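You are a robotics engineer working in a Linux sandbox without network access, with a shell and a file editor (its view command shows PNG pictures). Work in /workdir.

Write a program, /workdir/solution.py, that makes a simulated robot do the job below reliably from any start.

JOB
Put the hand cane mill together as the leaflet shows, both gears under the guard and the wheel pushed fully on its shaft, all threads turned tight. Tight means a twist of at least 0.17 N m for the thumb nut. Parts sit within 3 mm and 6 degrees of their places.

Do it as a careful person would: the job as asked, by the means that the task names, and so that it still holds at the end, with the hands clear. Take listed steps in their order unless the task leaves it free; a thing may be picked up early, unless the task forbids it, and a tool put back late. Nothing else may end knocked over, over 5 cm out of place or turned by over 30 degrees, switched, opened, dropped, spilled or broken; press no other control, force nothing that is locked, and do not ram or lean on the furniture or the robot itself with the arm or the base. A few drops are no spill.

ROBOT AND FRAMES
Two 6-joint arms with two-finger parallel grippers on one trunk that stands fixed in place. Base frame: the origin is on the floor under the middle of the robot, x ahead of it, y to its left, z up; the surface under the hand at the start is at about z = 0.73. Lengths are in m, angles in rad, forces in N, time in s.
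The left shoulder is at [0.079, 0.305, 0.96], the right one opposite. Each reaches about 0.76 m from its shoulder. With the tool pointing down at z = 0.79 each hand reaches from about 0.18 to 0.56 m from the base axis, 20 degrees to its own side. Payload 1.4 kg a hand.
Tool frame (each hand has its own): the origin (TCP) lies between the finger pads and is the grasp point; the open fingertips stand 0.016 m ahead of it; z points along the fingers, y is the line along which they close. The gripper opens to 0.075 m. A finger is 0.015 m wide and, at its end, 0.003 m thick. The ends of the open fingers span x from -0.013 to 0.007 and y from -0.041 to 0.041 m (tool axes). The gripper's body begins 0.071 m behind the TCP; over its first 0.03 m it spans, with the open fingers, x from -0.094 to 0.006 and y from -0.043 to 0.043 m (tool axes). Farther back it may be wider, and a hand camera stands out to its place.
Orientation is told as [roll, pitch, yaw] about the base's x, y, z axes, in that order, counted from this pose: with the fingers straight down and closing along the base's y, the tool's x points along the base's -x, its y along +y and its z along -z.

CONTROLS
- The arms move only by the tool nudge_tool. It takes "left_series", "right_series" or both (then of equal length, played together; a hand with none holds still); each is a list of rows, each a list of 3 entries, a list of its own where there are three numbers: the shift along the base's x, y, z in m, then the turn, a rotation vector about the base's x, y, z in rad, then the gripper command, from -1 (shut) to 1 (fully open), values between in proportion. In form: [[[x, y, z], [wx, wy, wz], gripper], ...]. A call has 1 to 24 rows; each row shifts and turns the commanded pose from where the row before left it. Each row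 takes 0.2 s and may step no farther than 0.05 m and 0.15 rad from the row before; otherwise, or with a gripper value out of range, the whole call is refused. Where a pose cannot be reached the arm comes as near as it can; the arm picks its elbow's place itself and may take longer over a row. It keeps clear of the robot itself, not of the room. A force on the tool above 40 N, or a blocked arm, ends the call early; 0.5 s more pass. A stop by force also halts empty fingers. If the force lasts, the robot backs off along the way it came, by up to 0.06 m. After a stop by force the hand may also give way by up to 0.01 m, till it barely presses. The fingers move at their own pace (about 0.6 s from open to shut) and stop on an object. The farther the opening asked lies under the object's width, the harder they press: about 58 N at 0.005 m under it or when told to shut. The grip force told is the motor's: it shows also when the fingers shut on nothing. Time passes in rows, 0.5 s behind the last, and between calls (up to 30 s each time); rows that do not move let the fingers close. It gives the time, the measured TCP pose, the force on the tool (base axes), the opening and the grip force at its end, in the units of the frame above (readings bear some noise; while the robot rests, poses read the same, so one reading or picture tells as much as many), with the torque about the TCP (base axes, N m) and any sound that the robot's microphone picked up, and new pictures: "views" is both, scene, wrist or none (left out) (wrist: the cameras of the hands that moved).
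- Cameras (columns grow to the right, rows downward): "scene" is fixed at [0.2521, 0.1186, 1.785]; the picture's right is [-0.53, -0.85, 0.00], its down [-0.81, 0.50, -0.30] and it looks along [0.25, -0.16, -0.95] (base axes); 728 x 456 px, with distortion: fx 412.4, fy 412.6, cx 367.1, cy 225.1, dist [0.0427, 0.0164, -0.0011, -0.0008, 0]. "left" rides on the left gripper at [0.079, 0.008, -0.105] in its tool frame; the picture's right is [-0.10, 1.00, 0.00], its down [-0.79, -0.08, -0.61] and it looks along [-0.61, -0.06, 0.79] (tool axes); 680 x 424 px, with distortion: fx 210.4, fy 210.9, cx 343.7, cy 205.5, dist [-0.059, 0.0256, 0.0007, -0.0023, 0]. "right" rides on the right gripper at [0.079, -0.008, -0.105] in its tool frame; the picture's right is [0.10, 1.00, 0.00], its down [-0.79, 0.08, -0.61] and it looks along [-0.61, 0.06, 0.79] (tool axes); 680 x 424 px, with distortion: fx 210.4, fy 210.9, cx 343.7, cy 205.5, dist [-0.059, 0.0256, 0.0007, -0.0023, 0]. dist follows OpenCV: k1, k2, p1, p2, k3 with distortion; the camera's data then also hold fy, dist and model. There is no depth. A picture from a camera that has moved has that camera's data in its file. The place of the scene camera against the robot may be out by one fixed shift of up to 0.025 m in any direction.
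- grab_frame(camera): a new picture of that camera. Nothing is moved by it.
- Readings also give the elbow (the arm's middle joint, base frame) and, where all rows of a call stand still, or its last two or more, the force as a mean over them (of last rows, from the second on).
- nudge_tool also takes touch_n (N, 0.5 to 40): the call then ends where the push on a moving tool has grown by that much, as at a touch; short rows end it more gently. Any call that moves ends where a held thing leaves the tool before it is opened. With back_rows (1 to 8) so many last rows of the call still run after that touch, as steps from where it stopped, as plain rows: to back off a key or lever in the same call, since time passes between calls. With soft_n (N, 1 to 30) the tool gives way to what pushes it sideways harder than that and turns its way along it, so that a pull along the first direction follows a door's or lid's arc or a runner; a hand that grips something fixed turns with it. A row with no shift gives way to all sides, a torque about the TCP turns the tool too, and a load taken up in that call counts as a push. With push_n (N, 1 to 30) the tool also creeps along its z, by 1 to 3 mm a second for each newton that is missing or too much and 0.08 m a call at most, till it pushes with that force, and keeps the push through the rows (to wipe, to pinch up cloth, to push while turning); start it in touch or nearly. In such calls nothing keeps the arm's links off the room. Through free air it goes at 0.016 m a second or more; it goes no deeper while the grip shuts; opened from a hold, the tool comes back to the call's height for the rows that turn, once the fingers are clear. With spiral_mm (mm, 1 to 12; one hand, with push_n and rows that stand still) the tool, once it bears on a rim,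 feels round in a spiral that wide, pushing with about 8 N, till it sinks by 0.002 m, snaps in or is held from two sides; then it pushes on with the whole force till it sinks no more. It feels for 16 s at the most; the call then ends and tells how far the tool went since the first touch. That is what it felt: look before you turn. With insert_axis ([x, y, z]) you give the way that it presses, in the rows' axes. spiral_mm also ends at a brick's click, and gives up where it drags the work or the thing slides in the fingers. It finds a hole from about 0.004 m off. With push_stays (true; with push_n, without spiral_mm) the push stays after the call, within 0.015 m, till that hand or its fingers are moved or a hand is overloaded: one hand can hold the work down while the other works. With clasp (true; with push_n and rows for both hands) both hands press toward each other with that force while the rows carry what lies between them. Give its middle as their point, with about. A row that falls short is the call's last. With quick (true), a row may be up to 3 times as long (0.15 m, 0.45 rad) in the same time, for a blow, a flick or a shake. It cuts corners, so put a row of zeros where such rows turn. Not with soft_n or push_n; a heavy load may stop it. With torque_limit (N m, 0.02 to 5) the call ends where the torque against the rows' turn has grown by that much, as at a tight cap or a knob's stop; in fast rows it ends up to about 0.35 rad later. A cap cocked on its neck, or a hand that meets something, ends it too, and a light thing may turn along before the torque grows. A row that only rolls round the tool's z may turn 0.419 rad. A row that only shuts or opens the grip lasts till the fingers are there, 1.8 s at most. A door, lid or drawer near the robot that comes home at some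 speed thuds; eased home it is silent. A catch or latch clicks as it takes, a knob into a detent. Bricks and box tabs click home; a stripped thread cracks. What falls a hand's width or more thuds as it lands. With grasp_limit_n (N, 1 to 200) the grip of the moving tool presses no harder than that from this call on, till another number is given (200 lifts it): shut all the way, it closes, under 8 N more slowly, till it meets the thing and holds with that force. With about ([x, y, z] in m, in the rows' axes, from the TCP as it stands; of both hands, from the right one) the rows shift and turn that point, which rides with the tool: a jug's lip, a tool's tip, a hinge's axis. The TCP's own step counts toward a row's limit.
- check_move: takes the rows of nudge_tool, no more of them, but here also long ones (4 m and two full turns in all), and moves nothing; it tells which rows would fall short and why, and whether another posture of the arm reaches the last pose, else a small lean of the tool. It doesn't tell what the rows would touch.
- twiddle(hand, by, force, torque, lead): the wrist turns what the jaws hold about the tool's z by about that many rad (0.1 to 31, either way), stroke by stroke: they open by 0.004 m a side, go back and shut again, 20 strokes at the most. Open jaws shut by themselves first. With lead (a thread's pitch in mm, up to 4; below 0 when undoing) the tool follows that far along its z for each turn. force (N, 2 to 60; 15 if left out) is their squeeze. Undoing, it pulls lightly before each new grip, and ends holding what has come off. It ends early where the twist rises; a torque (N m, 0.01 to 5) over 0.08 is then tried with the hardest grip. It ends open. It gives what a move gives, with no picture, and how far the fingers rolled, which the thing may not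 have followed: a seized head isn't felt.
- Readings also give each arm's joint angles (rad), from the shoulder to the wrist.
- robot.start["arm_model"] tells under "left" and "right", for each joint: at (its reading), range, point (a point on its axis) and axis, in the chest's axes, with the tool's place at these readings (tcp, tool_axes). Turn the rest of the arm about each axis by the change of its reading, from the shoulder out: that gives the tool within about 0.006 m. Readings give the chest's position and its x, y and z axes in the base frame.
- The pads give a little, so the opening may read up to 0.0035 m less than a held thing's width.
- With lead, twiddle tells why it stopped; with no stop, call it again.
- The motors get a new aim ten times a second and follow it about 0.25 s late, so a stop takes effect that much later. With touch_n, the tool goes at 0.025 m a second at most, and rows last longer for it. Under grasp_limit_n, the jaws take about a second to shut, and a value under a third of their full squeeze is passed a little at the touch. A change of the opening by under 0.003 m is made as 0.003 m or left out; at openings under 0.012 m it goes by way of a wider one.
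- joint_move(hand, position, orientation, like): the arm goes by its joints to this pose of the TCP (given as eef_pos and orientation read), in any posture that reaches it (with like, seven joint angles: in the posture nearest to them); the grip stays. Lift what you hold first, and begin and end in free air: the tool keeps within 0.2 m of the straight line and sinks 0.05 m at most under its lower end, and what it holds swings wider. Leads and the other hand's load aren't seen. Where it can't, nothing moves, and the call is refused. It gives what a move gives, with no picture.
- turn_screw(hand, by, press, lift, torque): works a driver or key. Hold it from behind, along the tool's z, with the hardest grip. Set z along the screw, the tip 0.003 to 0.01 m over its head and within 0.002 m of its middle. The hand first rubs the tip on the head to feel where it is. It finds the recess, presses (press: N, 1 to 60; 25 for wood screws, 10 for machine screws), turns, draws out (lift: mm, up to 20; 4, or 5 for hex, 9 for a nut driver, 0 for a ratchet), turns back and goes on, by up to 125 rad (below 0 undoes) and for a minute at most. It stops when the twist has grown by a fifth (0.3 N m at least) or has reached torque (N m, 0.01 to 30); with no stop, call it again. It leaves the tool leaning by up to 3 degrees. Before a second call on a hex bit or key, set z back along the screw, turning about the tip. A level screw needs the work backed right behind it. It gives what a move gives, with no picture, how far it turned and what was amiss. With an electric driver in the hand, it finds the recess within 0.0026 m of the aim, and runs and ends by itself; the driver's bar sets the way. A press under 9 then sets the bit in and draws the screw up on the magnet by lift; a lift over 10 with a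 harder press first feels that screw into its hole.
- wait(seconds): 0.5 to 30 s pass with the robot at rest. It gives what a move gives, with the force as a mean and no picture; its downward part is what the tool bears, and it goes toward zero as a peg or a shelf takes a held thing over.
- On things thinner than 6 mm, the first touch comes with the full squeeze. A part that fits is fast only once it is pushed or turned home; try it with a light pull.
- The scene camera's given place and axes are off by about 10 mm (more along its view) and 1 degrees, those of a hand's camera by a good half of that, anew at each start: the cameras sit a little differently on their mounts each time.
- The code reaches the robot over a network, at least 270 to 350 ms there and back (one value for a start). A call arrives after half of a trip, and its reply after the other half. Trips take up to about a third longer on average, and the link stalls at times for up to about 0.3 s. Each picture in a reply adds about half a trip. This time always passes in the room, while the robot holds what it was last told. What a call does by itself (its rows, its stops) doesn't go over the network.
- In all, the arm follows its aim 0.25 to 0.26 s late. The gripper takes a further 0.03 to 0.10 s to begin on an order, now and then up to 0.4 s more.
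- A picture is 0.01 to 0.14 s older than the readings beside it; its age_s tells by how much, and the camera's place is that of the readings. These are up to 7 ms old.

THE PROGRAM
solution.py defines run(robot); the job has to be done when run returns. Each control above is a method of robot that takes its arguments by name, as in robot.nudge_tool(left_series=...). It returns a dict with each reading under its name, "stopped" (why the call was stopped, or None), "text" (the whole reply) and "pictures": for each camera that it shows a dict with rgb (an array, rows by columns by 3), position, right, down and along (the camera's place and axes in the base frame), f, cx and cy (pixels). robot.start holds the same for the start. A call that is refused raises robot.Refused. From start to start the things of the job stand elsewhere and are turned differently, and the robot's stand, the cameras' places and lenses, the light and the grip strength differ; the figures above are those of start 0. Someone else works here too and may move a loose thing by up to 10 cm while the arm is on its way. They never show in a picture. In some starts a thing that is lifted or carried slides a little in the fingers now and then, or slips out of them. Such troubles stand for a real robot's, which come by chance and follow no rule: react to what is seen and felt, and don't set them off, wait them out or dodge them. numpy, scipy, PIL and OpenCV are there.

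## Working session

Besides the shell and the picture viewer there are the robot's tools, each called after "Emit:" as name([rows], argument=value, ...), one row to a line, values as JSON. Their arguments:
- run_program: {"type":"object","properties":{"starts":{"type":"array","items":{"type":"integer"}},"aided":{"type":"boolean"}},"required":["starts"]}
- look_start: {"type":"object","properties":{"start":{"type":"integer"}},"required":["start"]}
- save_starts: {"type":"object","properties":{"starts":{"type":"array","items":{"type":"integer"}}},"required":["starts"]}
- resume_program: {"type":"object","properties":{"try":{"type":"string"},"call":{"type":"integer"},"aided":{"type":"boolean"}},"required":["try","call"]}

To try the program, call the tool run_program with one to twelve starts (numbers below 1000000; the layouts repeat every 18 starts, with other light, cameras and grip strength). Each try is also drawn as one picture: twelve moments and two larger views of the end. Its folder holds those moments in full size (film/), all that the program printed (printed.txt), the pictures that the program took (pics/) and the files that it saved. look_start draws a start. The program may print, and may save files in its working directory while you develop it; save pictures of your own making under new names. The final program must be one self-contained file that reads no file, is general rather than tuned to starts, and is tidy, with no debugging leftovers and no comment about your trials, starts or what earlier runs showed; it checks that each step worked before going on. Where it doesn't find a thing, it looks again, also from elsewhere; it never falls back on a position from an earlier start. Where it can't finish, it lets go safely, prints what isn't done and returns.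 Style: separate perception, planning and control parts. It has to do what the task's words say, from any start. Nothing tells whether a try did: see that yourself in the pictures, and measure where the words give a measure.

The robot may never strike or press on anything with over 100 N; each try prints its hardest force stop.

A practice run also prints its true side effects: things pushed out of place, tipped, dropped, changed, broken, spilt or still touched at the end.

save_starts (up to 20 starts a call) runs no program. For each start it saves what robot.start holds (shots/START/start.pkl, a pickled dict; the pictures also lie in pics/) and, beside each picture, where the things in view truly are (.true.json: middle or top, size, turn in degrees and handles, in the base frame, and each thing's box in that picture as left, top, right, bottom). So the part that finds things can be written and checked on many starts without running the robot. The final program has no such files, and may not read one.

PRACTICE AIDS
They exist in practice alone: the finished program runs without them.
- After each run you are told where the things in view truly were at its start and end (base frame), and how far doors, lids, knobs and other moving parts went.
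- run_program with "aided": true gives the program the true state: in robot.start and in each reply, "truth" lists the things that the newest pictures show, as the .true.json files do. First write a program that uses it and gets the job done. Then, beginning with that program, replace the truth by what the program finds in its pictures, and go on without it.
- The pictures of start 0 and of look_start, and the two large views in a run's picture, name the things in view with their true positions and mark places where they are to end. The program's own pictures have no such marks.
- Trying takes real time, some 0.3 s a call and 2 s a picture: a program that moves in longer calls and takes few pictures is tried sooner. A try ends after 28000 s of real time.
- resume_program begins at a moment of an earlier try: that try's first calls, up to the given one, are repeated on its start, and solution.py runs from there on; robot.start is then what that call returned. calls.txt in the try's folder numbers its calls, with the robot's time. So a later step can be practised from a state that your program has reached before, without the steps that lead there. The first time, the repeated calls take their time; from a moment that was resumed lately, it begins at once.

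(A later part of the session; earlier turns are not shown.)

```bash
cd /workdir && cat src/f_world.py src/h_arm.py
```

```text
# ======================================================================================
# Perception: searching the pictures for things
# ======================================================================================
COLOURS = (BLUE, BRASS, RED, YELLOW)


def some_of(rows, count):
    return rows[np.linspace(0, len(rows) - 1, min(count, len(rows))).astype(int)]


def paint_marks(members, count):
    """About count points (x, y, z, paint) inside the coloured solids of a group, as many for each member."""
    marks = [np.c_[apply(T, shape.marks[:, :3]), shape.marks[:, 3]][np.isin(shape.marks[:, 3], COLOURS)]
             for shape, T in members]
    return np.vstack([some_of(m, count // max(sum(len(m) > 0 for m in marks), 1)) for m in marks])


class Clues:
    """The paints and edges in a view that the known things do not account for."""

    def __init__(self, view, skip, middle):
        self.picture, self.to_camera = picture, to_camera = view.picture, inv(view.camera)
        self.scale = picture.focal[0] / norm(apply(to_camera, middle))
        free = np.ones((picture.height, picture.width), np.float32)
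        for shape, T in in_camera(view, skip):
            for corners in shape.corners[1 if shape.paints[0] == WHITE and len(shape.corners) > 1 else 0:]:
                points = apply(T, corners)
                if points[:, 2].min() > 0.005:
                    cv2.fillConvexPoly(free, cv2.convexHull(picture.project(points).round().astype(np.int32)), 0)
        self.free = free = cv2.erode(free, np.ones((3, 3)))
        blur = max(2 * MM * self.scale, 0.5)
        grain = cv2.GaussianBlur(picture.grain * free[..., None], (0, 0), blur) * np.hypot(1, blur)
        self.grain = grain / np.maximum(norm(grain), 1)[..., None]
        self.paints = {paint: cv2.GaussianBlur(picture.paints[paint] * free, (0, 0), blur) for paint in COLOURS}

    def _at(self, image, points):
        pixels = self.picture.project(points)
        return np.concatenate([self.picture.sample(image, pixels[i:i + 30000]) for i in range(0, len(pixels), 30000)])

    def interest(self, kind, points):
        """How much of the kind's paint, or else how many edges, there are around each point."""
        image = self.paints[kind.paint] if kind.paint in COLOURS else norm(self.grain) ** 2
        image = cv2.GaussianBlur(image, (0, 0), 0.35 * kind.shape.radius * self.scale)
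        return self._at(image, apply(self.to_camera, points)[:, None])[:, 0]

    def paint_score(self, marks, poses):
        poses = (self.to_camera @ poses).astype(np.float32)
        return sum(self._at(self.paints[paint], apply(poses, marks[marks[:, 3] == paint, :3].astype(np.float32))).sum(1)
                   for paint in set(marks[:, 3])) / max(len(marks), 1)

    def edge_score(self, shape, poses, count):
        poses, edges = (self.to_camera @ poses).astype(np.float32), shape.edges
        index = np.r_[some_of(np.flatnonzero(~edges.smooth), count),
                      some_of(np.flatnonzero(edges.smooth), int(count * edges.smooth.sum() / (~edges.smooth).sum()))]
        points, along, normals = (v[index].astype(np.float32) for v in edges[:3])
        eye = inv(poses)[:, :3, 3].astype(np.float32)
        front = [eye @ n.T > (n * points).sum(1) for n in (normals[:, 0], normals[:, 1])]
        weight = np.where(front[0] != front[1], 1, 0.5 * (front[0] & ~edges.smooth[index]))
        ends = [apply(poses, points + k * along) for k in (0, 1e-3)]
        u, v = np.moveaxis(ends[1][..., :2] / ends[1][..., 2:] - ends[0][..., :2] / ends[0][..., 2:], -1, 0)
        grain = self._at(self.grain, ends[0])
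        agree = (grain[..., 0] * (v * v - u * u) - grain[..., 1] * 2 * u * v) / (u * u + v * v + 1e-12)
        return (weight * agree).sum(1) / weight.sum(1)


def resting_turns(kind, beds, step):
    """The poses, about its middle, in which a thing can rest, leaving out those that look alike."""
    found = []
    for bed in beds:
        alike = (abs((bed @ kind.twins)[:, 2, :3] - bed[2, :3]).max(1) < 0.01).sum()
        found += [flat_pose(0, 0, 0, yaw) @ bed for yaw in np.arange(0, 2 * np.pi / alike - 1e-3, step)]
    return np.array(found)


def apart(kind, A, B):
    """The largest distance between like points of a thing in the poses A (an array) and B."""
    corners = kind.shape.middle + np.vstack([np.diag(kind.shape.high - kind.shape.low), np.zeros(3)]) / 2
    return norm(apply(A[:, None] @ kind.twins, corners) - apply(B, corners)).max(-1).min(-1)


def find(kind, views, places, skip, beds, contents=(), most_places=1200, tries=10):
    """The fits, best first, of a thing with its contents that rests at one of the places (points on a support)."""
    clues = [Clues(view, skip, places.mean(0)) for view in views]
    if len(places) > most_places:
        lifted = places + Z * min(kind.shape.high - kind.shape.low) / 2
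        places = places[np.argsort(-sum(clue.interest(kind, lifted) for clue in clues))[:most_places]]
    members = [(kind.shape, SAME)] + [(k.shape, T) for k, T in contents]
    poses = resting_turns(kind, beds, min(15 * DEG, 0.011 / kind.shape.radius))
    poses = shifted(poses[None], places[:, None]).reshape(-1, 4, 4)
    for mark_count, edge_count, keep in ((14, 0 if len(paint_marks(members, 14)) else 16, 30000), (28, 30, 2500),
                                         (60, 150, 400)):
        sample = paint_marks(members, mark_count)
        score = np.concatenate([sum(clue.paint_score(sample, batch)
                                    + (clue.edge_score(kind.shape, batch, edge_count) if edge_count else 0)
                                    for clue in clues) for batch in np.array_split(poses, len(poses) // 4000 + 1)])
        poses = poses[np.argsort(-score)[:keep]]
    fits = []
    while len(poses) and len(fits) < tries:
        T = poses[0]
        poses = poses[apart(kind, poses, T) > max(0.3 * kind.shape.radius, 0.008)]
        turn = min(6, 0.3 / kind.shape.radius)
        doubt = scatter((3, 3, 7), (turn / 2, turn / 2, turn), T[:3, :3])
        fits.append(fit(views, members, T, doubt, skip))
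    return sorted((f for f in fits if f.count), key=lambda f: -merit(f))


def merit(found):
    return (found.score - 0.25) * found.count ** 0.5


# ======================================================================================
# Perception: what is known of the room
# ======================================================================================
SIDES = ('left', 'right')
CREDIBLE = 0.44


def credible(found):
    return found.score > CREDIBLE and found.count >= 25


def read_pose(reply, side):
    roll, pitch, yaw = reply[side + '_orientation']
    return pose(reply[side + '_eef_pos'], turns(Z, yaw) @ turns(Y, pitch) @ turns(X, roll) @ TOOL_DOWN)


def given_pose(data):
    return pose(data['position'], orthonormal(np.c_[data['right'], data['down'], data['along']]))


def ground(xs, ys, spacing):
    return np.array(list(itertools.product(np.arange(*xs, spacing), np.arange(*ys, spacing), [TABLE])))


class World:
    """The arms, the cameras and the things of the job, kept up to date from readings and pictures."""

    def __init__(self, start):
        self.estimate = estimate = Estimate()
        chest = pose(start['chest position'], orthonormal(np.transpose(start['chest axes'])))
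        self.tools = {side: Tool(estimate, Chain(start['arm_model'][side], chest)) for side in SIDES}
        self.follow(start)
        given = {name: given_pose(data) for name, data in start['pictures'].items()}
        self.cameras = {side: Node(estimate, self.tools[side], inv(read_pose(start, side)) @ given[side],
                                   scatter((3.5, 3.5, 5.5), 0.35)) for side in SIDES}
        self.cameras['scene'] = Node(estimate, None, given['scene'], scatter((14, 14, 20), 0.9))
        self.frame = Body(estimate, FRAME)
        self.trays = [Body(estimate, kind) for kind in KIT]
        self.kit = {tray: [(Body(estimate, kind), T) for kind, T in KIT[tray.kind]] for tray in self.trays}
        self.parts = [body for tray in self.trays for body, _ in self.kit[tray]]
        self.bodies = [self.frame] + self.trays + self.parts
        self.finger_looks = dict.fromkeys(SIDES, 0)

    def follow(self, reply):
        for side, tool in self.tools.items():
            coarse = tool.chain.posture(reply[side + '_joint angles'])
            fine = tool.chain.solve(read_pose(reply, side))
            tool.follow(fine if abs(fine - coarse).max() < 0.03 else coarse, reply[side + '_grip_width'])

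    def known(self):
        return [body for body in self.bodies if not body.lost]

    def view(self, name, picture):
        solids = [(body, body.kind.shape, body.pose) for body in self.known()]
        solids += [(tool, shape, T) for tool in self.tools.values() for shape, T in tool.solids()
                   if shape is not CAMERA_STALK or tool is not self.cameras[name].parent]
        return View(picture, self.cameras[name].pose, solids)

    def _correct(self, camera, node, found, floor):
        pull = found.pull + found.information @ step_between(node.pose, found.pose)
        self.estimate.correct(camera, node, found.information, pull, floor)

    def take_in(self, name, body, found, slack=0.0):
        """Corrects the estimate by a fit. Blur makes things look smaller or larger, so its depth counts for less."""
        camera, shape = self.cameras[name], body.kind.shape
        ray = apply(inv(body.pose), camera.pose[:3, 3]) - shape.middle
        depth = np.r_[unit(ray), 0, 0, 0] * ray.dot(ray) / shape.radius * (0.0010 if name == 'scene' else 0.0014)
        floor = scatter(0.12 + 0.8 * norm(ray) + 2 * slack, 0.08 + 0.5 * slack) + np.outer(depth, depth)
        self._correct(camera, body, found, floor)

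    def find_layout(self, name, picture):
        """Looks for whichever of the frame and the trays are not known yet."""
        reaches = [((0.25, 0.75), (-0.5, 0.5), 0.005), ((0.38, 0.72), (0, 0.7), 0.008), ((0.38, 0.72), (-0.7, 0), 0.008)]
        for body, region in zip([self.frame] + self.trays, reaches):
            if body.lost:
                view, kind, contents = self.view(name, picture), body.kind, KIT.get(body.kind, ())
                fits = find(kind, [view], ground(*region), (), kind.every_bed, contents, 5000 if contents else 900, 4)
                if fits and fits[0].score > CREDIBLE:
                    T = fits[0].pose
                    body.reset(None, flat_pose(*T[:2, 3], TABLE, heading(T)), scatter((40, 40, 0.3), (0.05, 0.05, 5)))
                    self.take_in(name, body, fits[0], 1.0)
                    body.lost = False
                    for part, local in self.kit.get(body, ()):
                        part.reset(body, local, scatter((1.2, 1.2, 0.3), (0.4, 0.4, 1.5), local[:3, :3]))
                        part.lost = part.kind is CHUTE

    def _fit_fingers(self, name, picture):
        """Finds how the camera sits on its hand from the outline of the fingers."""
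        tool, camera = self.tools[name], self.cameras[name]
        found = fit([self.view(name, picture)], hand_solids(SAME, tool.opening, FINGER_BLADES)[:2], tool.pose,
                    self.estimate.doubt(camera, tool) + scatter(0.5, 0.1), [tool], rim_only=True)
        if found.score > 0.55:
            self._correct(camera, tool, found, scatter(1.2, 0.4))
            self.finger_looks[name] += 1

    def _blur(self, name, picture, body):
        """How many pixels the body may lie from where it is expected."""
        T = inv(self.cameras[name].pose) @ body.pose
        middle = carried(pose(body.kind.shape.middle))[:3]
        doubt = middle @ self.estimate.doubt(self.cameras[name], body) @ middle.T
        return np.sqrt(np.trace(doubt) / 2) * picture.focal[0] / norm(apply(T, body.kind.shape.middle))

    def _orient(self, name, picture, bodies):
        """Finds roughly where the camera is from the paints and then the edges of the bodies, as one rigid group."""
        anchor, view = bodies[0], self.view(name, picture)
        members = [(body.kind.shape, inv(anchor.pose) @ body.pose) for body in bodies]
        doubt = self.estimate.doubt(self.cameras[name], anchor)
        draws = 1.3 * RANDOM.standard_normal((12000, 6))
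        steps = draws @ square_root(doubt).T
        poses = anchor.pose @ pose(steps[:, :3], Rotation.from_rotvec(steps[:, 3:]).as_matrix())
        score = Clues(view, self.bodies, anchor.pose[:3, 3]).paint_score(paint_marks(members, 120), poses)
        for k in np.argsort(0.002 * (draws ** 2).sum(1) - score)[[0, 3, 10]]:
            found = fit([view], members, poses[k], 0.15 * doubt + scatter(2, 0.3), bodies)
            if found.score > CREDIBLE:
                return self.take_in(name, anchor, found, 0.7)

    def measure(self, name, picture, body, shifts=()):
        """Fits one body, and takes the fit in if the picture bears it out.

        shifts lists covariances of ways in which it may have moved; one is taken only if it fits clearly better.
        """
        doubt, view = self.estimate.doubt(self.cameras[name], body) * 1.5 + scatter(0.3, 0.15), self.view(name, picture)
        found, moved = fit([view], [(body.kind.shape, SAME)], body.pose, doubt, [body]), None
        for shift in shifts:
            other = fit([view], [(body.kind.shape, SAME)], body.pose, doubt + shift, [body])
            if other.score > max(found.score + 0.035, CREDIBLE) and other.count > 0.6 * found.count:
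                found, moved = other, shift
        if credible(found):
            if moved is not None:
                body.loosen(moved)
            self.take_in(name, body, found)
        return found

    def look(self, name, picture, shifts=None):
        """Brings the estimate in line with a picture, and gives the fits of the bodies that it shows.

        shifts maps bodies that may have moved to the ways in which they may have.
        """
        camera, shifts = self.cameras[name], shifts or {}
        if name in SIDES and self.finger_looks[name] < 5 and not any(b.parent is camera.parent for b in self.bodies):
            self._fit_fingers(name, picture)

        def size(body):
            points = apply(inv(camera.pose) @ body.pose, body.kind.shape.marks[:, :3])
            return picture.shows(points).mean() * body.kind.shape.radius / norm(points).mean()

        shown = sorted((body for body in self.known() if size(body) > 0.02), key=size, reverse=True)
        at_rest = [body for body in shown if not body.held]
        if len(at_rest) > 2 and min(self._blur(name, picture, body) for body in at_rest) > 4:
            self._orient(name, picture, at_rest[:12])
        return {body: self.measure(name, picture, body, shifts.get(body, ()))
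                for body in sorted(shown, key=lambda body: body in shifts) if self._blur(name, picture, body) < 9}

    def places(self, middle, radius, spacing=0.005):
        """Points near the middle on which a thing can rest: on the table, in the trays and on the frame's base."""
        points = ground(middle[0] + np.array([-radius, radius]), middle[1] + np.array([-radius, radius]), spacing)
        points = points[(norm(points[:, :2] - middle[:2]) < radius) & (points[:, 0] > NEAR_EDGE)]
        for body, height in [(tray, TRAY_FLOOR) for tray in self.trays] + [(self.frame, FRAME_BASE)]:
            over = (abs(apply(inv(body.pose), points)[:, :2]) < body.kind.shape.high[:2]).all(1)
            points[over & (not body.lost), 2] = TABLE + height
        return points

    def search(self, body, shots, middle, radius):
        """Looks for a lost body near the middle in shots of (camera's name, picture, camera's pose), the newest last."""
        views = [self.view(name, picture)._replace(camera=T) for name, picture, T in shots]
        kind, places = body.kind, self.places(middle, radius)
        fits = find(kind, views, places, [body], kind.every_bed) if len(places) else []
        fits.append(fit(views, [(kind.shape, SAME)], body.pose, scatter(3, 4), [body]))
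        found = max(fits, key=merit)
        if credible(found) and found.score > CREDIBLE + (0 if kind.paint in COLOURS else 0.06):
            body.reset(None, found.pose, np.linalg.inv(found.information + np.linalg.inv(scatter(3, 4))) + scatter(2, 1.5))
            body.lost, body.seat = False, None
        return found

    def constrain(self, a, b, T, covariance):
        """Takes in that node b is at T in node a, give or take the covariance."""
        information = np.linalg.inv(covariance)
        pull = information @ step_between(self.estimate.relation(a, b)[0], T)
        self.estimate.correct(a, b, information, pull, np.zeros((6, 6)))

    def grasp(self, body, tool, grasp):
        """Closing fingers draw a thing to their middle and square it to their faces."""
        body.move_to(tool)
        body.loosen(scatter((0.3, 2.0, 0.3), (2.5, 0.6, 2.5), body.local[:3, :3]))
        self.constrain(body, tool, grasp, scatter((50, 0.5, 50), (0.8, 50, 0.8)))
        tool.load = min(body.kind.mass, 1.0)

    def release(self, body, parent=None):
        body.parent.load = 0.0
        body.move_to(parent)


# ======================================================================================
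# Control: moving the arms
# ======================================================================================
class Trouble(Exception):
    """A step did not go as planned."""


def play(aims, **options):
    """Plays joint aims, one a row, for one arm or both; raises Trouble if the robot stops short."""
    first = next(iter(aims))
    for i in range(0, len(aims[first]), 24):
        series = {}
        for arm, rows in aims.items():
            poses = arm.chain.tool(np.array([arm.aim] + list(rows[i:i + 24])))
            series[arm.side + '_series'] = [[(B[:3, 3] - A[:3, 3]).tolist(), rotvec(B[:3, :3] @ A[:3, :3].T).tolist(),
                                             arm.grip] for A, B in zip(poses, poses[1:])]
            arm.aim = rows[i:i + 24][-1]
        reply = first.call('nudge_tool', **series, **options)
        if reply['stopped'] or 'now the measured' in reply['text']:
            for arm in aims:
                arm.restart()
            raise Trouble(f'the {first.side} arm stopped: {reply["stopped"]}')


class Arm:
    """Drives one soft arm to true poses. Its aim leads them by what it gives under its load and by a learnt trim."""
    STIFFNESS = np.array([450, 450, 450, 14, 14, 14.0])

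    def __init__(self, robot, world, side):
        self.robot, self.world, self.side = robot, world, side
        self.tool = world.tools[side]
        self.chain, self.home = self.tool.chain, self.tool.q
        self.reply, self.grip = robot.start, 1.0
        self.restart()

    def restart(self):
        """Goes on from where the arm is, after the robot itself has moved or stopped it."""
        self.aim, self.goal, self.trim = self.tool.q, self.tool.q, np.zeros(6)

    def call(self, control, **arguments):
        self.reply = getattr(self.robot, control)(**arguments)
        self.world.follow(self.reply)
        return self.reply

    def aim_for(self, posture):
        self.goal = q = self.tool.reading_for(posture)
        sag = (self.chain.gravity(q, self.tool.load) - self.chain.gravity(q, 0)) / self.STIFFNESS if self.tool.load else 0
        return q - sag + self.trim

    def timing(self, path, pace):
        """When, in rows of at most pace metres, each posture of a path is reached."""
        poses = self.chain.tool(path)
        turn = norm((poses[1:, :3, :3] - poses[:-1, :3, :3]).reshape(-1, 9)) / 2 ** 0.5
        length = np.maximum(norm(np.diff(poses[:, :3, 3], axis=0)) / pace, turn / min(0.13, 8 * pace))
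        return np.r_[0, np.cumsum(length + 1e-9)]

    @staticmethod
    def rows(path, time):
        """The path, cut into rows that begin and end gently."""
        share = np.ones(int(time[-1]) + (3 if time[-1] > 1.5 else 1))
        share[[0, -1]] = 0.35
        return list(np.array([np.interp(np.cumsum(share) / share.sum() * time[-1], time, q) for q in path.T]).T)

    def move(self, stretches, pace, **options):
        """Moves through stretches of true postures, slowing down between them."""
        aims = [self.aim]
        for stretch in stretches:
            path = aims[-1:] + [self.aim_for(q) for q in stretch]
            path = np.vstack(path[:1] + [posture_line(a, b, 0.02)[1:] for a, b in zip(path, path[1:])])
            aims += self.rows(path, self.timing(path, pace))
        play({self: aims[1:] + aims[-1:]}, **options)

    def postures(self, poses):
        postures = self.chain.solve(np.array(poses))
        if self.chain.room(postures).min() < 1.0 * DEG or abs(np.diff(postures, axis=0)).max(initial=0) > 0.7:
            raise Trouble(f'the {self.side} arm cannot reach there')
        return postures

    def glide(self, poses, pace=0.012, **options):
        """Moves the tool along straight lines through the poses."""
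        path = []
        for A, B in zip([self.tool.pose] + list(poses), poses):
            step = step_between(A, B)
            count = int(max(norm(step[:3]) / 0.015, norm(step[3:]) / 0.08)) + 1
            path += [blend(A, B, k / count) for k in range(1, count + 1)]
        self.move([self.postures(path)], pace, **options)

    def travel(self, T):
        """Goes to a tool pose by a way that is clear of everything known."""
        goal = self.chain.solve(T)
        load = [apply(body.local, body.kind.shape.skin(8)) for body in self.world.bodies if body.parent is self.tool]
        path = self.chain.room(goal).min() > 0 and find_path(
            self.chain, free_space(self.world, self.tool), self.tool.posture, goal, self.tool.opening,
            np.vstack(load + [np.zeros((0, 3))]))
        if not path:
            raise Trouble(f'the {self.side} arm finds no free way')
        self.trim = np.zeros(6)
        self.move([[q] for q in path[1:]], 0.03)

    def park(self):
        if norm(self.tool.q - self.home) > 0.15:
            self.travel(self.chain.tool(self.home))

    def lag(self):
        """The shift by which the tool has fallen short of its last goal."""
        goal, now = self.chain.tool(np.array([self.goal, self.tool.q]))
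        return goal[:3, 3] - now[:3, 3]

    def learn(self, gain):
        """Trims the aim by a share of what the last move, made through free air, has fallen short."""
        self.trim = self.trim + gain * (self.goal - self.tool.q)
        self.goal = self.goal + gain * (self.tool.q - self.goal)

    def miss(self, T, point=(0, 0, 0)):
        """How far a point of the tool is from where it would be at T, with a little added for the turn."""
        return norm(apply(T, point) - apply(self.tool.pose, point)) + 0.03 * norm(step_between(T, self.tool.pose)[3:])

    def settle(self, T, back, tolerance, point=(0, 0, 0), tries=4):
        """Comes to a pose in free air. Each try ends with the same short approach, so friction acts alike in each."""
        for k in range(tries):
            if self.miss(T, point) < tolerance:
                break
            self.move([[q] for q in self.postures([shifted(T, d * MM * back) for d in (5, 3, 1, 0)])], 0.008)
            self.learn(0.9 if self.miss(T, point) > 2 * MM else 0.6)

    def advance(self, start, direction, distance, step, firmness):
        """Goes along a line from start, in steps, till it is held back by firmness; gives how far it got."""
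        for gone in np.linspace(0, distance, int(np.ceil(distance / step)) + 1)[1:]:
            self.glide([shifted(start, gone * direction)], pace=0.005)
            if self.lag() @ direction > firmness:
                break
        return (self.tool.pose - start)[:3, 3] @ direction

    def relax(self):
        """Stops pressing on whatever the tool touches."""
        self.move([[self.tool.posture]], 0.01)

    def open(self, width):
        """Moves the fingers to an opening; at 0 they close on whatever is between them."""
        self.grip = float(np.clip(2 * width / FULL_OPENING - 1, -1, 1))
        play({self: [self.aim]})


def glide_together(arms, grasps, way, pace=0.01):
    """Moves a thing that both hands hold, at the grasps, through a way of close poses."""
    paths = [np.array([arm.aim] + [arm.aim_for(q) for q in arm.postures(way @ grasp)]) for arm, grasp in zip(arms, grasps)]
    time = np.r_[0, np.cumsum(np.max([np.diff(arm.timing(path, pace)) for arm, path in zip(arms, paths)], axis=0))]
    play({arm: arm.rows(path, time) for arm, path in zip(arms, paths)})
```

```bash
cd /workdir && cat src/g_planner.py
```

```text
# ======================================================================================
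# Planning: free space
# ======================================================================================
ATTITUDES = np.array([turns(Z, azimuth * DEG) @ turns(Y, -tilt * DEG) @ TOOL_DOWN @ turns(Z, roll * DEG)
                      for tilt in range(0, 70, 11) for azimuth in range(0, 360, 20 if tilt else 360)
                      for roll in range(0, 360, 30 if tilt else 10)])


def hand_points(openings, fine):
    """Points on the hand, in the tool's frame, for each opening."""
    half = np.asarray(openings, float)[..., None, None] / 2 * Y
    rigid = np.vstack([PALM.skin(8 if fine else 18), CAMERA_STALK.skin(12 if fine else 22)])
    fingers = [shape.skin(5 if fine else 11) + side * half for shape, side in zip(FINGER_HULLS, (1, -1))]
    return np.concatenate(fingers + [np.broadcast_to(rigid, half.shape[:-2] + rigid.shape)], axis=-2)


class Space:
    """The solids that the robot keeps clear of, over the table and short of what stands behind the trays."""

    def __init__(self, solids, back=np.inf, floor=TABLE):
        self.solids, self.back, self.floor = list(solids), back, floor
        corners = [apply(T, shape.vertices) for shape, T in self.solids]
        self.boxes = [np.float32([v.min(0) - FAR_ENOUGH, v.max(0) + FAR_ENOUGH]) for v in corners]

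    def plus(self, solids):
        return Space(self.solids + list(solids), self.back, self.floor)

    def gap(self, points):
        """The least clearance of each set of points; points has the shape (sets, points, 3)."""
        gap = np.full(len(points), FAR_ENOUGH)
        if not len(points):
            return gap
        axes = np.ascontiguousarray(np.moveaxis(points, -1, 0), np.float32)
        low, high = axes.min(2).T, axes.max(2).T
        gap = np.minimum(gap, np.minimum(low[:, 2] - self.floor, self.back - high[:, 0]))
        for (shape, T), (a, b) in zip(self.solids, self.boxes):
            sets = np.flatnonzero((low < b).all(1) & (high > a).all(1) & (gap > -2 * MM))
            x, y, z = axes[:, sets]
            i, j = np.nonzero((x > a[0]) & (x < b[0]) & (y > a[1]) & (y < b[1]) & (z > a[2]) & (z < b[2]))
            if len(i):
                np.minimum.at(gap, sets[i], shape.distance(apply(inv(T), points[sets[i], j])))
        return gap

    def hand_gap(self, tools, openings, fine=True):
        openings = np.broadcast_to(openings, len(tools))
        return np.concatenate([np.zeros(0)] + [
            self.gap(apply(tools[i:i + 200], hand_points(openings[i:i + 200], fine))) for i in range(0, len(tools), 200)])

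    def arm_gap(self, chain, q):
        links = chain.links(q)
        return self.gap(np.concatenate([apply(links[k], ARM_LINKS[k].skin(28)) for k in (1, 2)], axis=1))


def free_space(world, tool=None, skip=()):
    """The space among the things that no hand holds; for a given tool, also around the other arm."""
    solids = [(body.kind.shape, body.pose) for body in world.known() if body not in skip and not body.held]
    solids += [solid for other in world.tools.values() if tool not in (None, other) for solid in other.solids()]
    back = max((apply(tray.pose, tray.kind.shape.vertices)[:, 0].max() for tray in world.trays if not tray.lost), default=0.7)
    return Space(solids + [(ROBOT_BEAM, SAME)], back + 0.035)


class Ground:
    """The bare table top between the trays' outer edges, as a map of distances from what stands on it."""
    CELL = 2 * MM
    CORNER = np.array([0.1, -0.9])

    def __init__(self, space, trays):
        edges = np.vstack([apply(tray.pose, tray.kind.shape.vertices) for tray in trays])[:, 1]
        (x0, y0), (x1, y1) = self._cells(np.array([[NEAR_EDGE, edges.min() + 0.02], [space.back, edges.max() - 0.02]]))
        bare = np.zeros((900, 450), np.uint8)
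        bare[y0:y1, x0:x1] = 1
        for shape, T in space.solids:
            corners = apply(T, shape.vertices)
            if corners[:, 2].min() < TABLE + 0.04:
                cv2.fillConvexPoly(bare, cv2.convexHull(self._cells(corners)), 0)
        self.distances = self.CELL * (cv2.distanceTransform(bare, cv2.DIST_L2, 5)
                                      - cv2.distanceTransform(1 - bare, cv2.DIST_L2, 5))

    def _cells(self, points):
        return np.clip(np.round((points[..., :2] - self.CORNER) / self.CELL), 0, [449, 899]).astype(np.int32)

    def room(self, points):
        cells = self._cells(points)
        return self.distances[cells[..., 1], cells[..., 0]]

    def spots(self, radius, count=10):
        """Well spread places with room for a thing of that radius and for the fingers."""
        grid = ground((NEAR_EDGE, 0.62), (-0.5, 0.51), 0.01)
        grid = grid[self.room(grid) > radius + 0.016]
        spots, apart = [], np.full(len(grid), 0.11)
        while len(spots) < count and apart.max(initial=0) > 0.04:
            spots.append(grid[np.argmax(apart - 0.15 * norm((grid - (0.34, 0, TABLE)) * (2, 0.6, 0)))])
            apart = np.minimum(apart, norm(grid - spots[-1]))
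        return spots


def line(T, shift, spacing=0.016):
    """Poses along a straight way that starts shift away from T and ends at T."""
    return shifted(T, np.linspace(1, 0, int(np.ceil(norm(shift) / spacing)) + 1)[:, None] * shift)


def posture_line(q0, q1, spacing=0.035):
    return q0 + np.linspace(0, 1, int(abs(q1 - q0).max() / spacing) + 2)[:, None] * (q1 - q0)


def find_path(chain, space, start, goal, opening, load, margin=16 * MM):
    """Postures from start to goal that keep the arm and its load (points in the tool's frame) clear, or None."""
    points = np.vstack([hand_points(opening, False), load])

    def gaps(q):
        return np.minimum(space.gap(apply(chain.tool(q), points)), space.arm_gap(chain, q))

    ends = np.array([start, goal])
    allowance = gaps(ends) - 2.5 * MM
    marks = apply(chain.tool(ends), [(0, 0, 0), (0, 0, -0.12)])

    def free(a, b):
        q = posture_line(a, b)
        away = norm(apply(chain.tool(q), [(0, 0, 0), (0, 0, -0.12)])[:, None] - marks).min(2)
        need = np.minimum((allowance + 0.25 * np.maximum(away - 6 * MM, 0)).min(1), margin)
        return all((gaps(q[k::3]) >= need[k::3]).all() for k in (1, 2, 0))

    if free(start, goal):
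        return [start, goal]
    raise_arm = np.array([0, -1.0, 0.35, 0.65, 0, 0])
    trees = [[[start]], [[goal]]]
    for attempt in range(400):
        side = attempt % 2
        level = min(attempt / 40, 1.0)
        branch = trees[side][0 if attempt < 30 else RANDOM.integers(len(trees[side]))]
        via = (branch[-1] + (ends[1 - side] - branch[-1]) * RANDOM.choice([0, 0.15, 0.3, 0.5])
               + raise_arm * RANDOM.uniform(0.06, 0.25 + 0.5 * level)
               + RANDOM.standard_normal(6) * RANDOM.uniform(0, 0.4) * level ** 2)
        via = np.clip(via, chain.low + 5 * DEG, chain.high - 5 * DEG)
        if not free(branch[-1], via):
            continue
        trees[side].append(branch + [via])
        for other in sorted(trees[1 - side], key=lambda b: len(b) + norm(b[-1] - via))[:4]:
            if free(via, other[-1]):
                path = branch + [via] + other[::-1]
                return path[::-1] if side else path
    return None


def way_out(chain, space, T, openings, back=Z):
    """The opening, and the straight shift between T and the free air, with which the empty hand is clearest."""
    options = []
    steps = np.arange(0, 0.15, 0.008)
    for direction in (back, -T[:3, 2], unit(back - T[:3, 2]), Z):
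        tools = shifted(T, steps[:, None] * direction)
        within = np.cumprod(chain.room(chain.solve(tools)).min(1) > 3 * DEG).sum()
        for opening in openings if within > 3 else ():
            gaps = space.hand_gap(tools[:within], opening)
            end = 3 + np.argmax(np.minimum(gaps[3:], 13 * MM) - 0.02 * abs(steps[3:within] - 0.04))
            least = np.minimum(gaps[:end + 1], 6 * MM)
            options.append((least.min() + 0.3 * least.mean() + 0.2 * min(gaps[end], 13 * MM) - 0.004 * steps[end]
                            - 1e-5 * len(options), opening, steps[end] * direction))
    return max(options, key=lambda option: option[0])[1:] if options else (openings[-1], np.zeros(3))


def viewpoints(arms, space, point, standoff, used=()):
    """Yields arms with free tool poses, best first, whose cameras have a clear and new view of the point."""
    R, far = np.tile(ATTITUDES, (4, 1, 1)), np.repeat([1, 1.4, 1.9, 2.6], len(ATTITUDES))
    tools = pose(point - R[:, :, 2] * (standoff * far)[:, None], R)
    eyes = apply(tools, [EYE])[:, 0]
    rays = unit(point - eyes)
    worth = 1.5 * np.log(far) + ramp(-rays[:, 2], 0.8, 0.4) + sum(2 * ramp(rays @ ray, 0.75, 1) for ray in used)
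    postures = [arm.chain.solve(tools) for arm in arms]
    costs = np.array([worth + arm.chain.strain(q) + 0.15 * np.nan_to_num(norm(q - arm.tool.q))
                      for arm, q in zip(arms, postures)])
    for a, k in zip(*np.unravel_index(np.argsort(costs, axis=None)[:600], costs.shape)):
        if (np.isfinite(costs[a, k]) and space.hand_gap(tools[k:k + 1], FULL_OPENING, False)[0] > 20 * MM
                and space.arm_gap(arms[a].chain, postures[a][k:k + 1])[0] > 20 * MM):
            solids = [(shape, shifted(T, -eyes[k])) for shape, T in space.solids]
            if first_hits(solids, rays[k:k + 1])[0][0] > norm(point - eyes[k]) - 0.03:
                yield arms[a], tools[k]


# ======================================================================================
# Planning: grasps and regrasps
# ======================================================================================
SITE_X, SITE_YAW = 0.34, -60 * DEG


class Grasps:
    """All the ways in which the hand can hold one kind of thing: tool poses in its frame, with widths and costs.

    They are sorted into families: grasps that are the same but for a symmetry of the thing.
    """
    known = {}

    @classmethod
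    def of(cls, kind):
        if kind not in cls.known:
            cls.known[kind] = cls(kind)
        return cls.known[kind]

    def __init__(self, kind):
        around = turns(Y, np.arange(0, 360, 6) * DEG)
        around = np.concatenate([around, HALF_TURNS['z'] @ around])
        R = np.concatenate([aligning(Y, grip.axis) @ around for grip in kind.grips])
        centres, _, widths, costs = (np.repeat(np.array(v), len(around), axis=0) for v in zip(*kind.grips))
        poses = pose(centres - R @ PAD, R)
        keep = np.flatnonzero(Space([(kind.shape, SAME)], floor=-np.inf).hand_gap(poses, ajar(widths), False) > 0.8 * MM)
        family = self._families(kind, poses[keep])
        keep = keep[np.argsort(family)]
        self.family = np.unique(np.sort(family), return_inverse=True)[1]
        self.starts = np.flatnonzero(np.diff(self.family, prepend=-1))
        self.poses, self.widths = poses[keep], widths[keep]
        pad = np.array(list(itertools.product(np.linspace(-7, 6, 6), [0], np.linspace(-10, 12, 9)))) * MM
        depth = np.maximum(self.widths / 2 - 1.2 * MM, 0)[:, None, None] * Y
        touch = np.min([kind.shape.contains(apply(self.poses, pad + side * depth).reshape(-1, 3))
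                        .reshape(len(keep), -1).mean(1) for side in (1, -1)], axis=0)
        lever = norm(np.cross(centres[keep] - kind.shape.middle, R[keep, :, 1]))
        self.costs = costs[keep] + ramp(touch, 0.6, 0.0) ** 2 + min(kind.mass, 0.5) * lever / 0.012

    @staticmethod
    def _families(kind, poses):
        def features(T):
            return (T[:, :3] * [1, 1, 1, 30]).reshape(len(T), -1)

        tree, family = cKDTree(features(poses)), np.arange(len(poses))
        for twin in kind.twins:
            distance, index = tree.query(features(twin @ poses), distance_upper_bound=0.02)
            family = np.where(np.isfinite(distance), np.minimum(family, index), family)
        return family

    def by_family(self, costs):
        return np.minimum.reduceat(costs, self.starts, axis=-1)


def ajar(width):
    """The least opening with which the fingers pass a thing of that width."""
    return np.clip(width + 7 * MM, 12.5 * MM, FULL_OPENING)


def clearance_cost(gap):
    return np.where(gap > 0.8 * MM, 3 * ramp(gap, 7 * MM, 0) ** 2 + 0.3 * ramp(gap, 15 * MM, 0), np.inf)


def posture_costs(chain, way, grasps):
    """Strain of the arm on a way of a thing with each grasp; inf where it cannot follow."""
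    cost = np.full(len(grasps), np.inf)
    downward = -grasps[:, :3, 2] @ way[-1, 2, :3]
    left = np.flatnonzero(downward > -0.15)
    q = chain.solve(way[-1] @ grasps[left])
    strain = chain.strain(q)
    left, q, strain = (v[np.isfinite(strain)] for v in (left, q, strain))
    far = chain.solve(way[0] @ grasps[left])
    cost[left] = np.where(abs(far - q).max(-1) < 1.2, np.maximum(strain, chain.strain(far)), np.inf)
    return cost + 0.3 * ramp(downward, 0.9, 0.0)


def way_gaps(chain, space, kind, way, grasps, widths):
    """The hand's clearance along a way of a thing, if it can also get out from where the way ends."""
    openings, ends = ajar(widths), way[-1] @ grasps
    gap = space.hand_gap(ends, openings, fine=False)
    for k, T in enumerate(way[::-1]):
        left = np.flatnonzero(gap > 0)
        tools = T @ grasps[left]
        gap[left] = np.minimum(gap[left], space.hand_gap(tools, openings[left]))
        if k in (0, len(way) - 1):
            gap[left] = np.minimum(gap[left], space.arm_gap(chain, chain.solve(tools)) - 6 * MM)
    space, shut_in = space.plus([(kind.shape, way[-1])]), gap > 0
    for directions in (np.tile(way_back(way), (len(ends), 1)), -ends[:, :3, 2]):
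        left = np.flatnonzero(shut_in)
        for distance in (0.032, 0.02, 0.01):
            left = left[space.hand_gap(shifted(ends[left], distance * directions[left]), openings[left], False) > 0.5 * MM]
        shut_in[left] = False
    return np.where(shut_in, -1, gap)


def way_back(way):
    return unit(way[-2, :3, 3] - way[-1, :3, 3])


# A goal is a way of a thing to where it is let go. rest is where it belongs in the frame, if the goal is a seat.
Goal = namedtuple('Goal', 'way cost rest release lean', defaults=[0.0, None, None, np.pi])
Leg = namedtuple('Leg', 'arm grasp width goal')


def seat_goals(seat, frame, rests):
    goals = []
    for rest, (k, release) in itertools.product(rests, enumerate(seat.release)):
        corners = np.array(seat.lead + [release], float) * MM
        way = [line(shifted(rest, b), a - b)[:-1] for a, b in zip(corners, corners[1:])]
        way = np.concatenate(way + [shifted(rest, corners[-1:])])
        goals.append(Goal(frame @ way, 0.5 * k, rest, corners[-1], seat.lean * DEG))
    return goals


def table_goals(kind, spots):
    """Ways to set a thing down; those on which it would stand tall and tippy cost more."""
    goals = []
    for bed in kind.beds:
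        corners = apply(bed, kind.shape.vertices)
        feet = corners[corners[:, 2] < 0.3 * MM, :2]
        tippy = ramp(corners[:, 2].max() / (np.ptp(feet, axis=0).min() + MM), 2, 6)
        goals += [Goal(line(shifted(T, spot), 0.035 * Z), 0.7 * tippy)
                  for spot in spots for T in resting_turns(kind, [bed], 30 * DEG)]
    return goals


class Stops:
    """Goals of one thing, with the cost of each grasp there for each arm. Collisions are checked on demand."""

    def __init__(self, arms, space, kind, goals, added=0.0):
        self.arms, self.space, self.kind, self.goals, self.grasps = arms, space, kind, goals, Grasps.of(kind)
        poses, levels = self.grasps.poses, {}
        self.costs = np.full((len(arms), len(goals), len(poses)), np.inf, np.float32)
        for j, goal in enumerate(goals):
            T = goal.way[-1]
            key = tuple(T[2].round(5))
            if key not in levels:
                levels[key] = Space([]).hand_gap(T @ poses, self.grasps.widths, False) > 0.8 * MM
            usable = levels[key] & (-poses[:, :3, 2] @ (way_back(goal.way) @ T[:3, :3]) >= np.cos(goal.lean))
            for a, arm in enumerate(arms):
                self.costs[a, j, usable] = posture_costs(arm.chain, goal.way, poses[usable]) + goal.cost
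        self.costs += self.grasps.costs / 2 + added
        self.checked = np.zeros(self.costs.shape, bool)
        self.best = self.grasps.by_family(self.costs)

    def member(self, a, j, family):
        members = np.flatnonzero(self.grasps.family == family)
        return members[self.costs[a, j, members].argmin()]

    def confirm(self, a, j, family, elsewhere):
        """Whether the family's best grasp is known to be free. If not, checks a batch of the most promising."""
        if self.checked[a, j, self.member(a, j, family)]:
            return True
        total = np.where(self.checked[a, j], np.inf, self.costs[a, j] + elsewhere[self.grasps.family])
        batch = np.argsort(total)[:min(16 + self.checked[a, j].sum(), np.isfinite(total).sum())]
        self.costs[a, j, batch] += clearance_cost(way_gaps(self.arms[a].chain, self.space, self.kind, self.goals[j].way,
                                                           self.grasps.poses[batch], self.grasps.widths[batch]))
        self.checked[a, j, batch] = True
        self.best[a, j] = self.grasps.by_family(self.costs[a, j])
        return False


class Router:
    """Finds how to bring a thing from where it lies to a goal, by way of regrasps on the table if need be."""
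    LEG_COST = 3.0

    def __init__(self, arms, space, kind, start, goals, spots, shunned=0.0):
        self.arms, self.space, self.kind, self.spots = arms, space, kind, spots
        self.first = Stops(arms, space, kind, [Goal(line(start, 0.04 * Z))], shunned)
        self.last = Stops(arms, space, kind, goals)

    def first_leg(self):
        """The first leg of the cheapest route, or None."""
        cost, hops = self._search(self._direct)
        if cost > 2 * self.LEG_COST and np.isfinite(self.first.best).any() and self.kind.beds and self.spots:
            self.between = Stops(self.arms, self.space, self.kind, table_goals(self.kind, self.spots))
            cost, hops = min((cost, hops), self._search(self._by_stopovers), key=lambda route: route[0])
        self.cost, self.hops = cost, hops
        if not hops:
            return None
        a, family, _, (stops, j) = hops[0]
        grasps, goal = stops.grasps, stops.goals[j]
        taken, left = self.first.member(a, 0, family), stops.member(a, j, family)
        twin = grasps.poses[left] @ inv(grasps.poses[taken])
        goal = goal._replace(way=goal.way @ twin, rest=None if goal.rest is None else goal.rest @ twin)
        return Leg(self.arms[a], grasps.poses[taken], grasps.widths[taken], goal)

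    def _direct(self):
        total = self.first.best + self.last.best
        a, j, family = np.unravel_index(total.argmin(), total.shape)
        return total[a, j, family], [(a, family, (self.first, 0), (self.last, j))]

    def _by_stopovers(self):
        table, finish = self.between.best, self.last.best.min(1)
        holding, trail, best = self.first.best[:, 0], [], (np.inf, [])
        for depth in (1, 2, 3):
            arrive = (holding[:, None] + table).transpose(1, 0, 2).reshape(table.shape[1], -1)
            regrasp = (arrive.min(1) + self.LEG_COST)[None, :, None] + table
            holding = regrasp.min(1)
            trail.append((arrive.argmin(1), regrasp.argmin(1)))
            total = holding + finish
            if total.min() < best[0]:
                a, family = np.unravel_index(total.argmin(), total.shape)
                target, hops = (self.last, self.last.best[a, :, family].argmin()), []
                for came_with, taken_from in trail[::-1]:
                    origin = (self.between, taken_from[a, family])
                    hops.append((a, family, origin, target))
                    target, (a, family) = origin, np.unravel_index(came_with[origin[1]], total.shape)
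                best = total.min(), [(a, family, (self.first, 0), target)] + hops[::-1]
            if best[0] < (depth + 2) * self.LEG_COST:
                break
        return best

    @staticmethod
    def _search(cheapest):
        """Checks the cheapest route for collisions, batch by batch, until it has passed all checks."""
        for _ in range(500):
            cost, hops = cheapest()
            if not np.isfinite(cost):
                break
            visits = [(a, family, here, there) for a, family, *ends in hops for here, there in (ends, ends[::-1])]
            visits.sort(key=lambda visit: len(visit[2][0].goals))
            if all(stops.confirm(a, j, family, other.best[a, k]) for a, family, (stops, j), (other, k) in visits):
                return cost, hops
        return np.inf, []


def work_site(floor):
    """A place for the frame near the robot's middle, turned so that the hands reach all its seats."""
    sites = np.array([flat_pose(SITE_X, y, TABLE, SITE_YAW) for y in sorted(np.arange(-0.2, 0.2, 0.01), key=abs)])
    return sites[np.minimum(floor.room(apply(sites, FRAME.shape.skin(10))).min(1), 0.015).argmax()]


def frame_path(floor, start, goal):
    """Poses by which the frame can go over the bare table from start to goal, as short and as clear as can be."""
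    outline = thinned(FRAME.shape.skin(8) * (1, 1, 0), 0.008)
    outline = outline[(abs(outline[:, :2]) > FRAME.shape.high[:2] - 4 * MM).any(1)]
    first = np.r_[start[:2, 3], heading(start)]
    last = np.r_[goal[:2, 3], first[2] + wrap(heading(goal) - first[2])]
    shares = np.linspace(0, 1, 14)[1:, None]
    vias, spread = np.array([first + (last - first) * k / 4 for k in (1, 2, 3)]), np.array([0.07, 0.06, 0.6])
    for _ in range(12):
        tries = vias + RANDOM.standard_normal((200, 3, 3)) * spread * np.linspace(0, 1, 200)[:, None, None]
        corners = np.concatenate([np.tile(first, (200, 1, 1)), tries, np.tile(last, (200, 1, 1))], axis=1)
        ways = (corners[:, :-1, None] + np.diff(corners, axis=1)[:, :, None] * shares).reshape(200, -1, 3)
        poses = pose(np.dstack([ways[..., :2], np.full(ways.shape[:2], TABLE)]), turns(Z, ways[..., 2]))
        lengths = norm(np.diff(ways, axis=1, prepend=corners[:, :1]) * (1, 1, 0.1))
        crowding = np.maximum(0.022 - floor.room(apply(poses, outline)).min(-1), 0) / 0.02
        turning = abs(np.diff(ways[..., 2], prepend=first[2])) * ramp(abs(ways[..., 0] - 0.39), 0.03, 0.2)
        best = np.argmin((lengths * (1 + 12 * crowding ** 2 + 3 * lengths) + 0.15 * turning).sum(1))
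        vias, spread = tries[best], 0.75 * spread
    return np.concatenate([start[None], poses[best]])


def carrying_legs(arms, space, path):
    """For each arm a grasp on a post, such that together they carry the frame as far along the path as they can."""
    grasps, options = Grasps.of(FRAME), []
    usable = np.flatnonzero((grasps.poses[:, 2, 2] < -0.3)
                            & (Space([(FRAME.shape, SAME)], floor=-1).hand_gap(grasps.poses, grasps.widths + 0.014) > 4 * MM))
    poses, widths = grasps.poses[usable], grasps.widths[usable] + 0.02
    strains = []
    for arm in arms:
        q = arm.chain.solve(path[:, None] @ poses)
        strain = np.maximum(arm.chain.strain(q), arm.chain.strain(arm.chain.solve(shifted(path[:, None] @ poses, 0.035 * Z))))
        strain[1:][~(abs(np.diff(q, axis=0)).max(-1) < 0.5)] = np.inf
        strains.append(np.maximum.accumulate(strain))
    counts = np.minimum((strains[0] < 1.3).sum(0)[:, None], (strains[1] < 1.3).sum(0))
    done = np.r_[0, np.cumsum([norm(step_between(A, B) * (1, 1, 0, 0, 0, 0.15)) for A, B in zip(path, path[1:])])]
    left, right = np.indices(counts.shape)
    middles = (poses[left, :2, 3] + poses[right, :2, 3]) / 2
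    costs = (30 * (done[-1] - done[counts - 1]) + 2 * (counts < len(path)) + 20 * norm(middles)
             + strains[0][counts - 1, left] + strains[1][counts - 1, right] + 2 * (poses[left, 2, 2] + poses[right, 2, 2]))
    costs[(counts < 4) | (abs(middles[..., 0]) > 0.02)] = np.inf
    apart = {}
    for i, j in zip(*np.unravel_index(np.argsort(costs, axis=None)[:np.isfinite(costs).sum()], costs.shape)):
        if i not in apart:
            hand = Space(hand_solids(poses[i], widths[i], FINGER_HULLS) + [(CAMERA_STALK, poses[i])], floor=-1)
            apart[i] = np.isfinite(costs[i])
            apart[i][apart[i]] = hand.hand_gap(poses[apart[i]], widths[apart[i]], False) > 0.02
        way = path[:counts[i, j]]
        if apart[i][j] and _clear_together(arms, space, way, poses[[i, j]], widths[[i, j]]):
            return [Leg(arm, poses[g], grasps.widths[usable[g]], Goal(way)) for arm, g in zip(arms, (i, j))]
    return None


def _clear_together(arms, space, way, grasps, openings):
    for T in way[np.linspace(len(way) - 1, 0, 5).astype(int)]:
        postures = [arm.chain.solve(T @ grasp) for arm, grasp in zip(arms, grasps)]
        for this, other in ((0, 1), (1, 0)):
            links = list(zip(ARM_LINKS, arms[other].chain.links(postures[other])))
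            room = space.plus(links[1:])
            if min(room.hand_gap((T @ grasps[this])[None], openings[this], False)[0],
                   room.arm_gap(arms[this].chain, postures[this][None])[0]) < 0.015:
                return False
    return True


def pushing_pose(arms, space, shape, target, point, direction, distance):
    """The arm, and the pose of its shut hand, that ends a push at a point of a thing that has then come to target."""
    tools = pose(point - ATTITUDES @ FINGERTIP, ATTITUDES)
    costs = np.array([np.maximum(*(arm.chain.strain(arm.chain.solve(shifted(tools, -d * direction))) for d in (0, distance)))
                      + 0.1 * np.nan_to_num(norm(arm.chain.solve(tools) - arm.tool.q)) for arm in arms])
    costs += 2 * (1 - ATTITUDES[:, :, 2] @ unit(direction - Z)) + 3 * (ATTITUDES[:, :, 2] @ direction < -0.01)
    thing, backs = Space([(shape, target)], floor=-np.inf), np.arange(0, 14, 0.5) * MM
    for a, k in zip(*np.unravel_index(np.argsort(costs, axis=None)[:min(400, np.isfinite(costs).sum())], costs.shape)):
        if space.hand_gap(tools[k:k + 1], 0.0, False)[0] > 0:
            clear = thing.hand_gap(shifted(tools[k], -backs[:, None] * direction), 0.0) > 0
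            T = shifted(tools[k], -backs[clear.argmax()] * direction)
            if clear.any() and space.hand_gap(line(T, -distance * direction, 0.008), 0.0).min() > 2 * MM:
                return arms[a], T
    return None, None


def reachable_goal(arm, space, kind, goals, grasp, width):
    """The best of the goals for a thing that is already in the hand, or None."""
    costs = np.array([goal.cost + posture_costs(arm.chain, goal.way, grasp[None])[0] for goal in goals])
    for j in np.argsort(costs)[:np.isfinite(costs).sum()]:
        goal = goals[j]
        if (-(goal.way[-1] @ grasp)[:3, 2] @ way_back(goal.way) > np.cos(min(goal.lean + 3 * DEG, np.pi))
                and way_gaps(arm.chain, space, kind, goal.way, grasp[None], np.array([width]))[0] > 0):
            return goal
    return None
```

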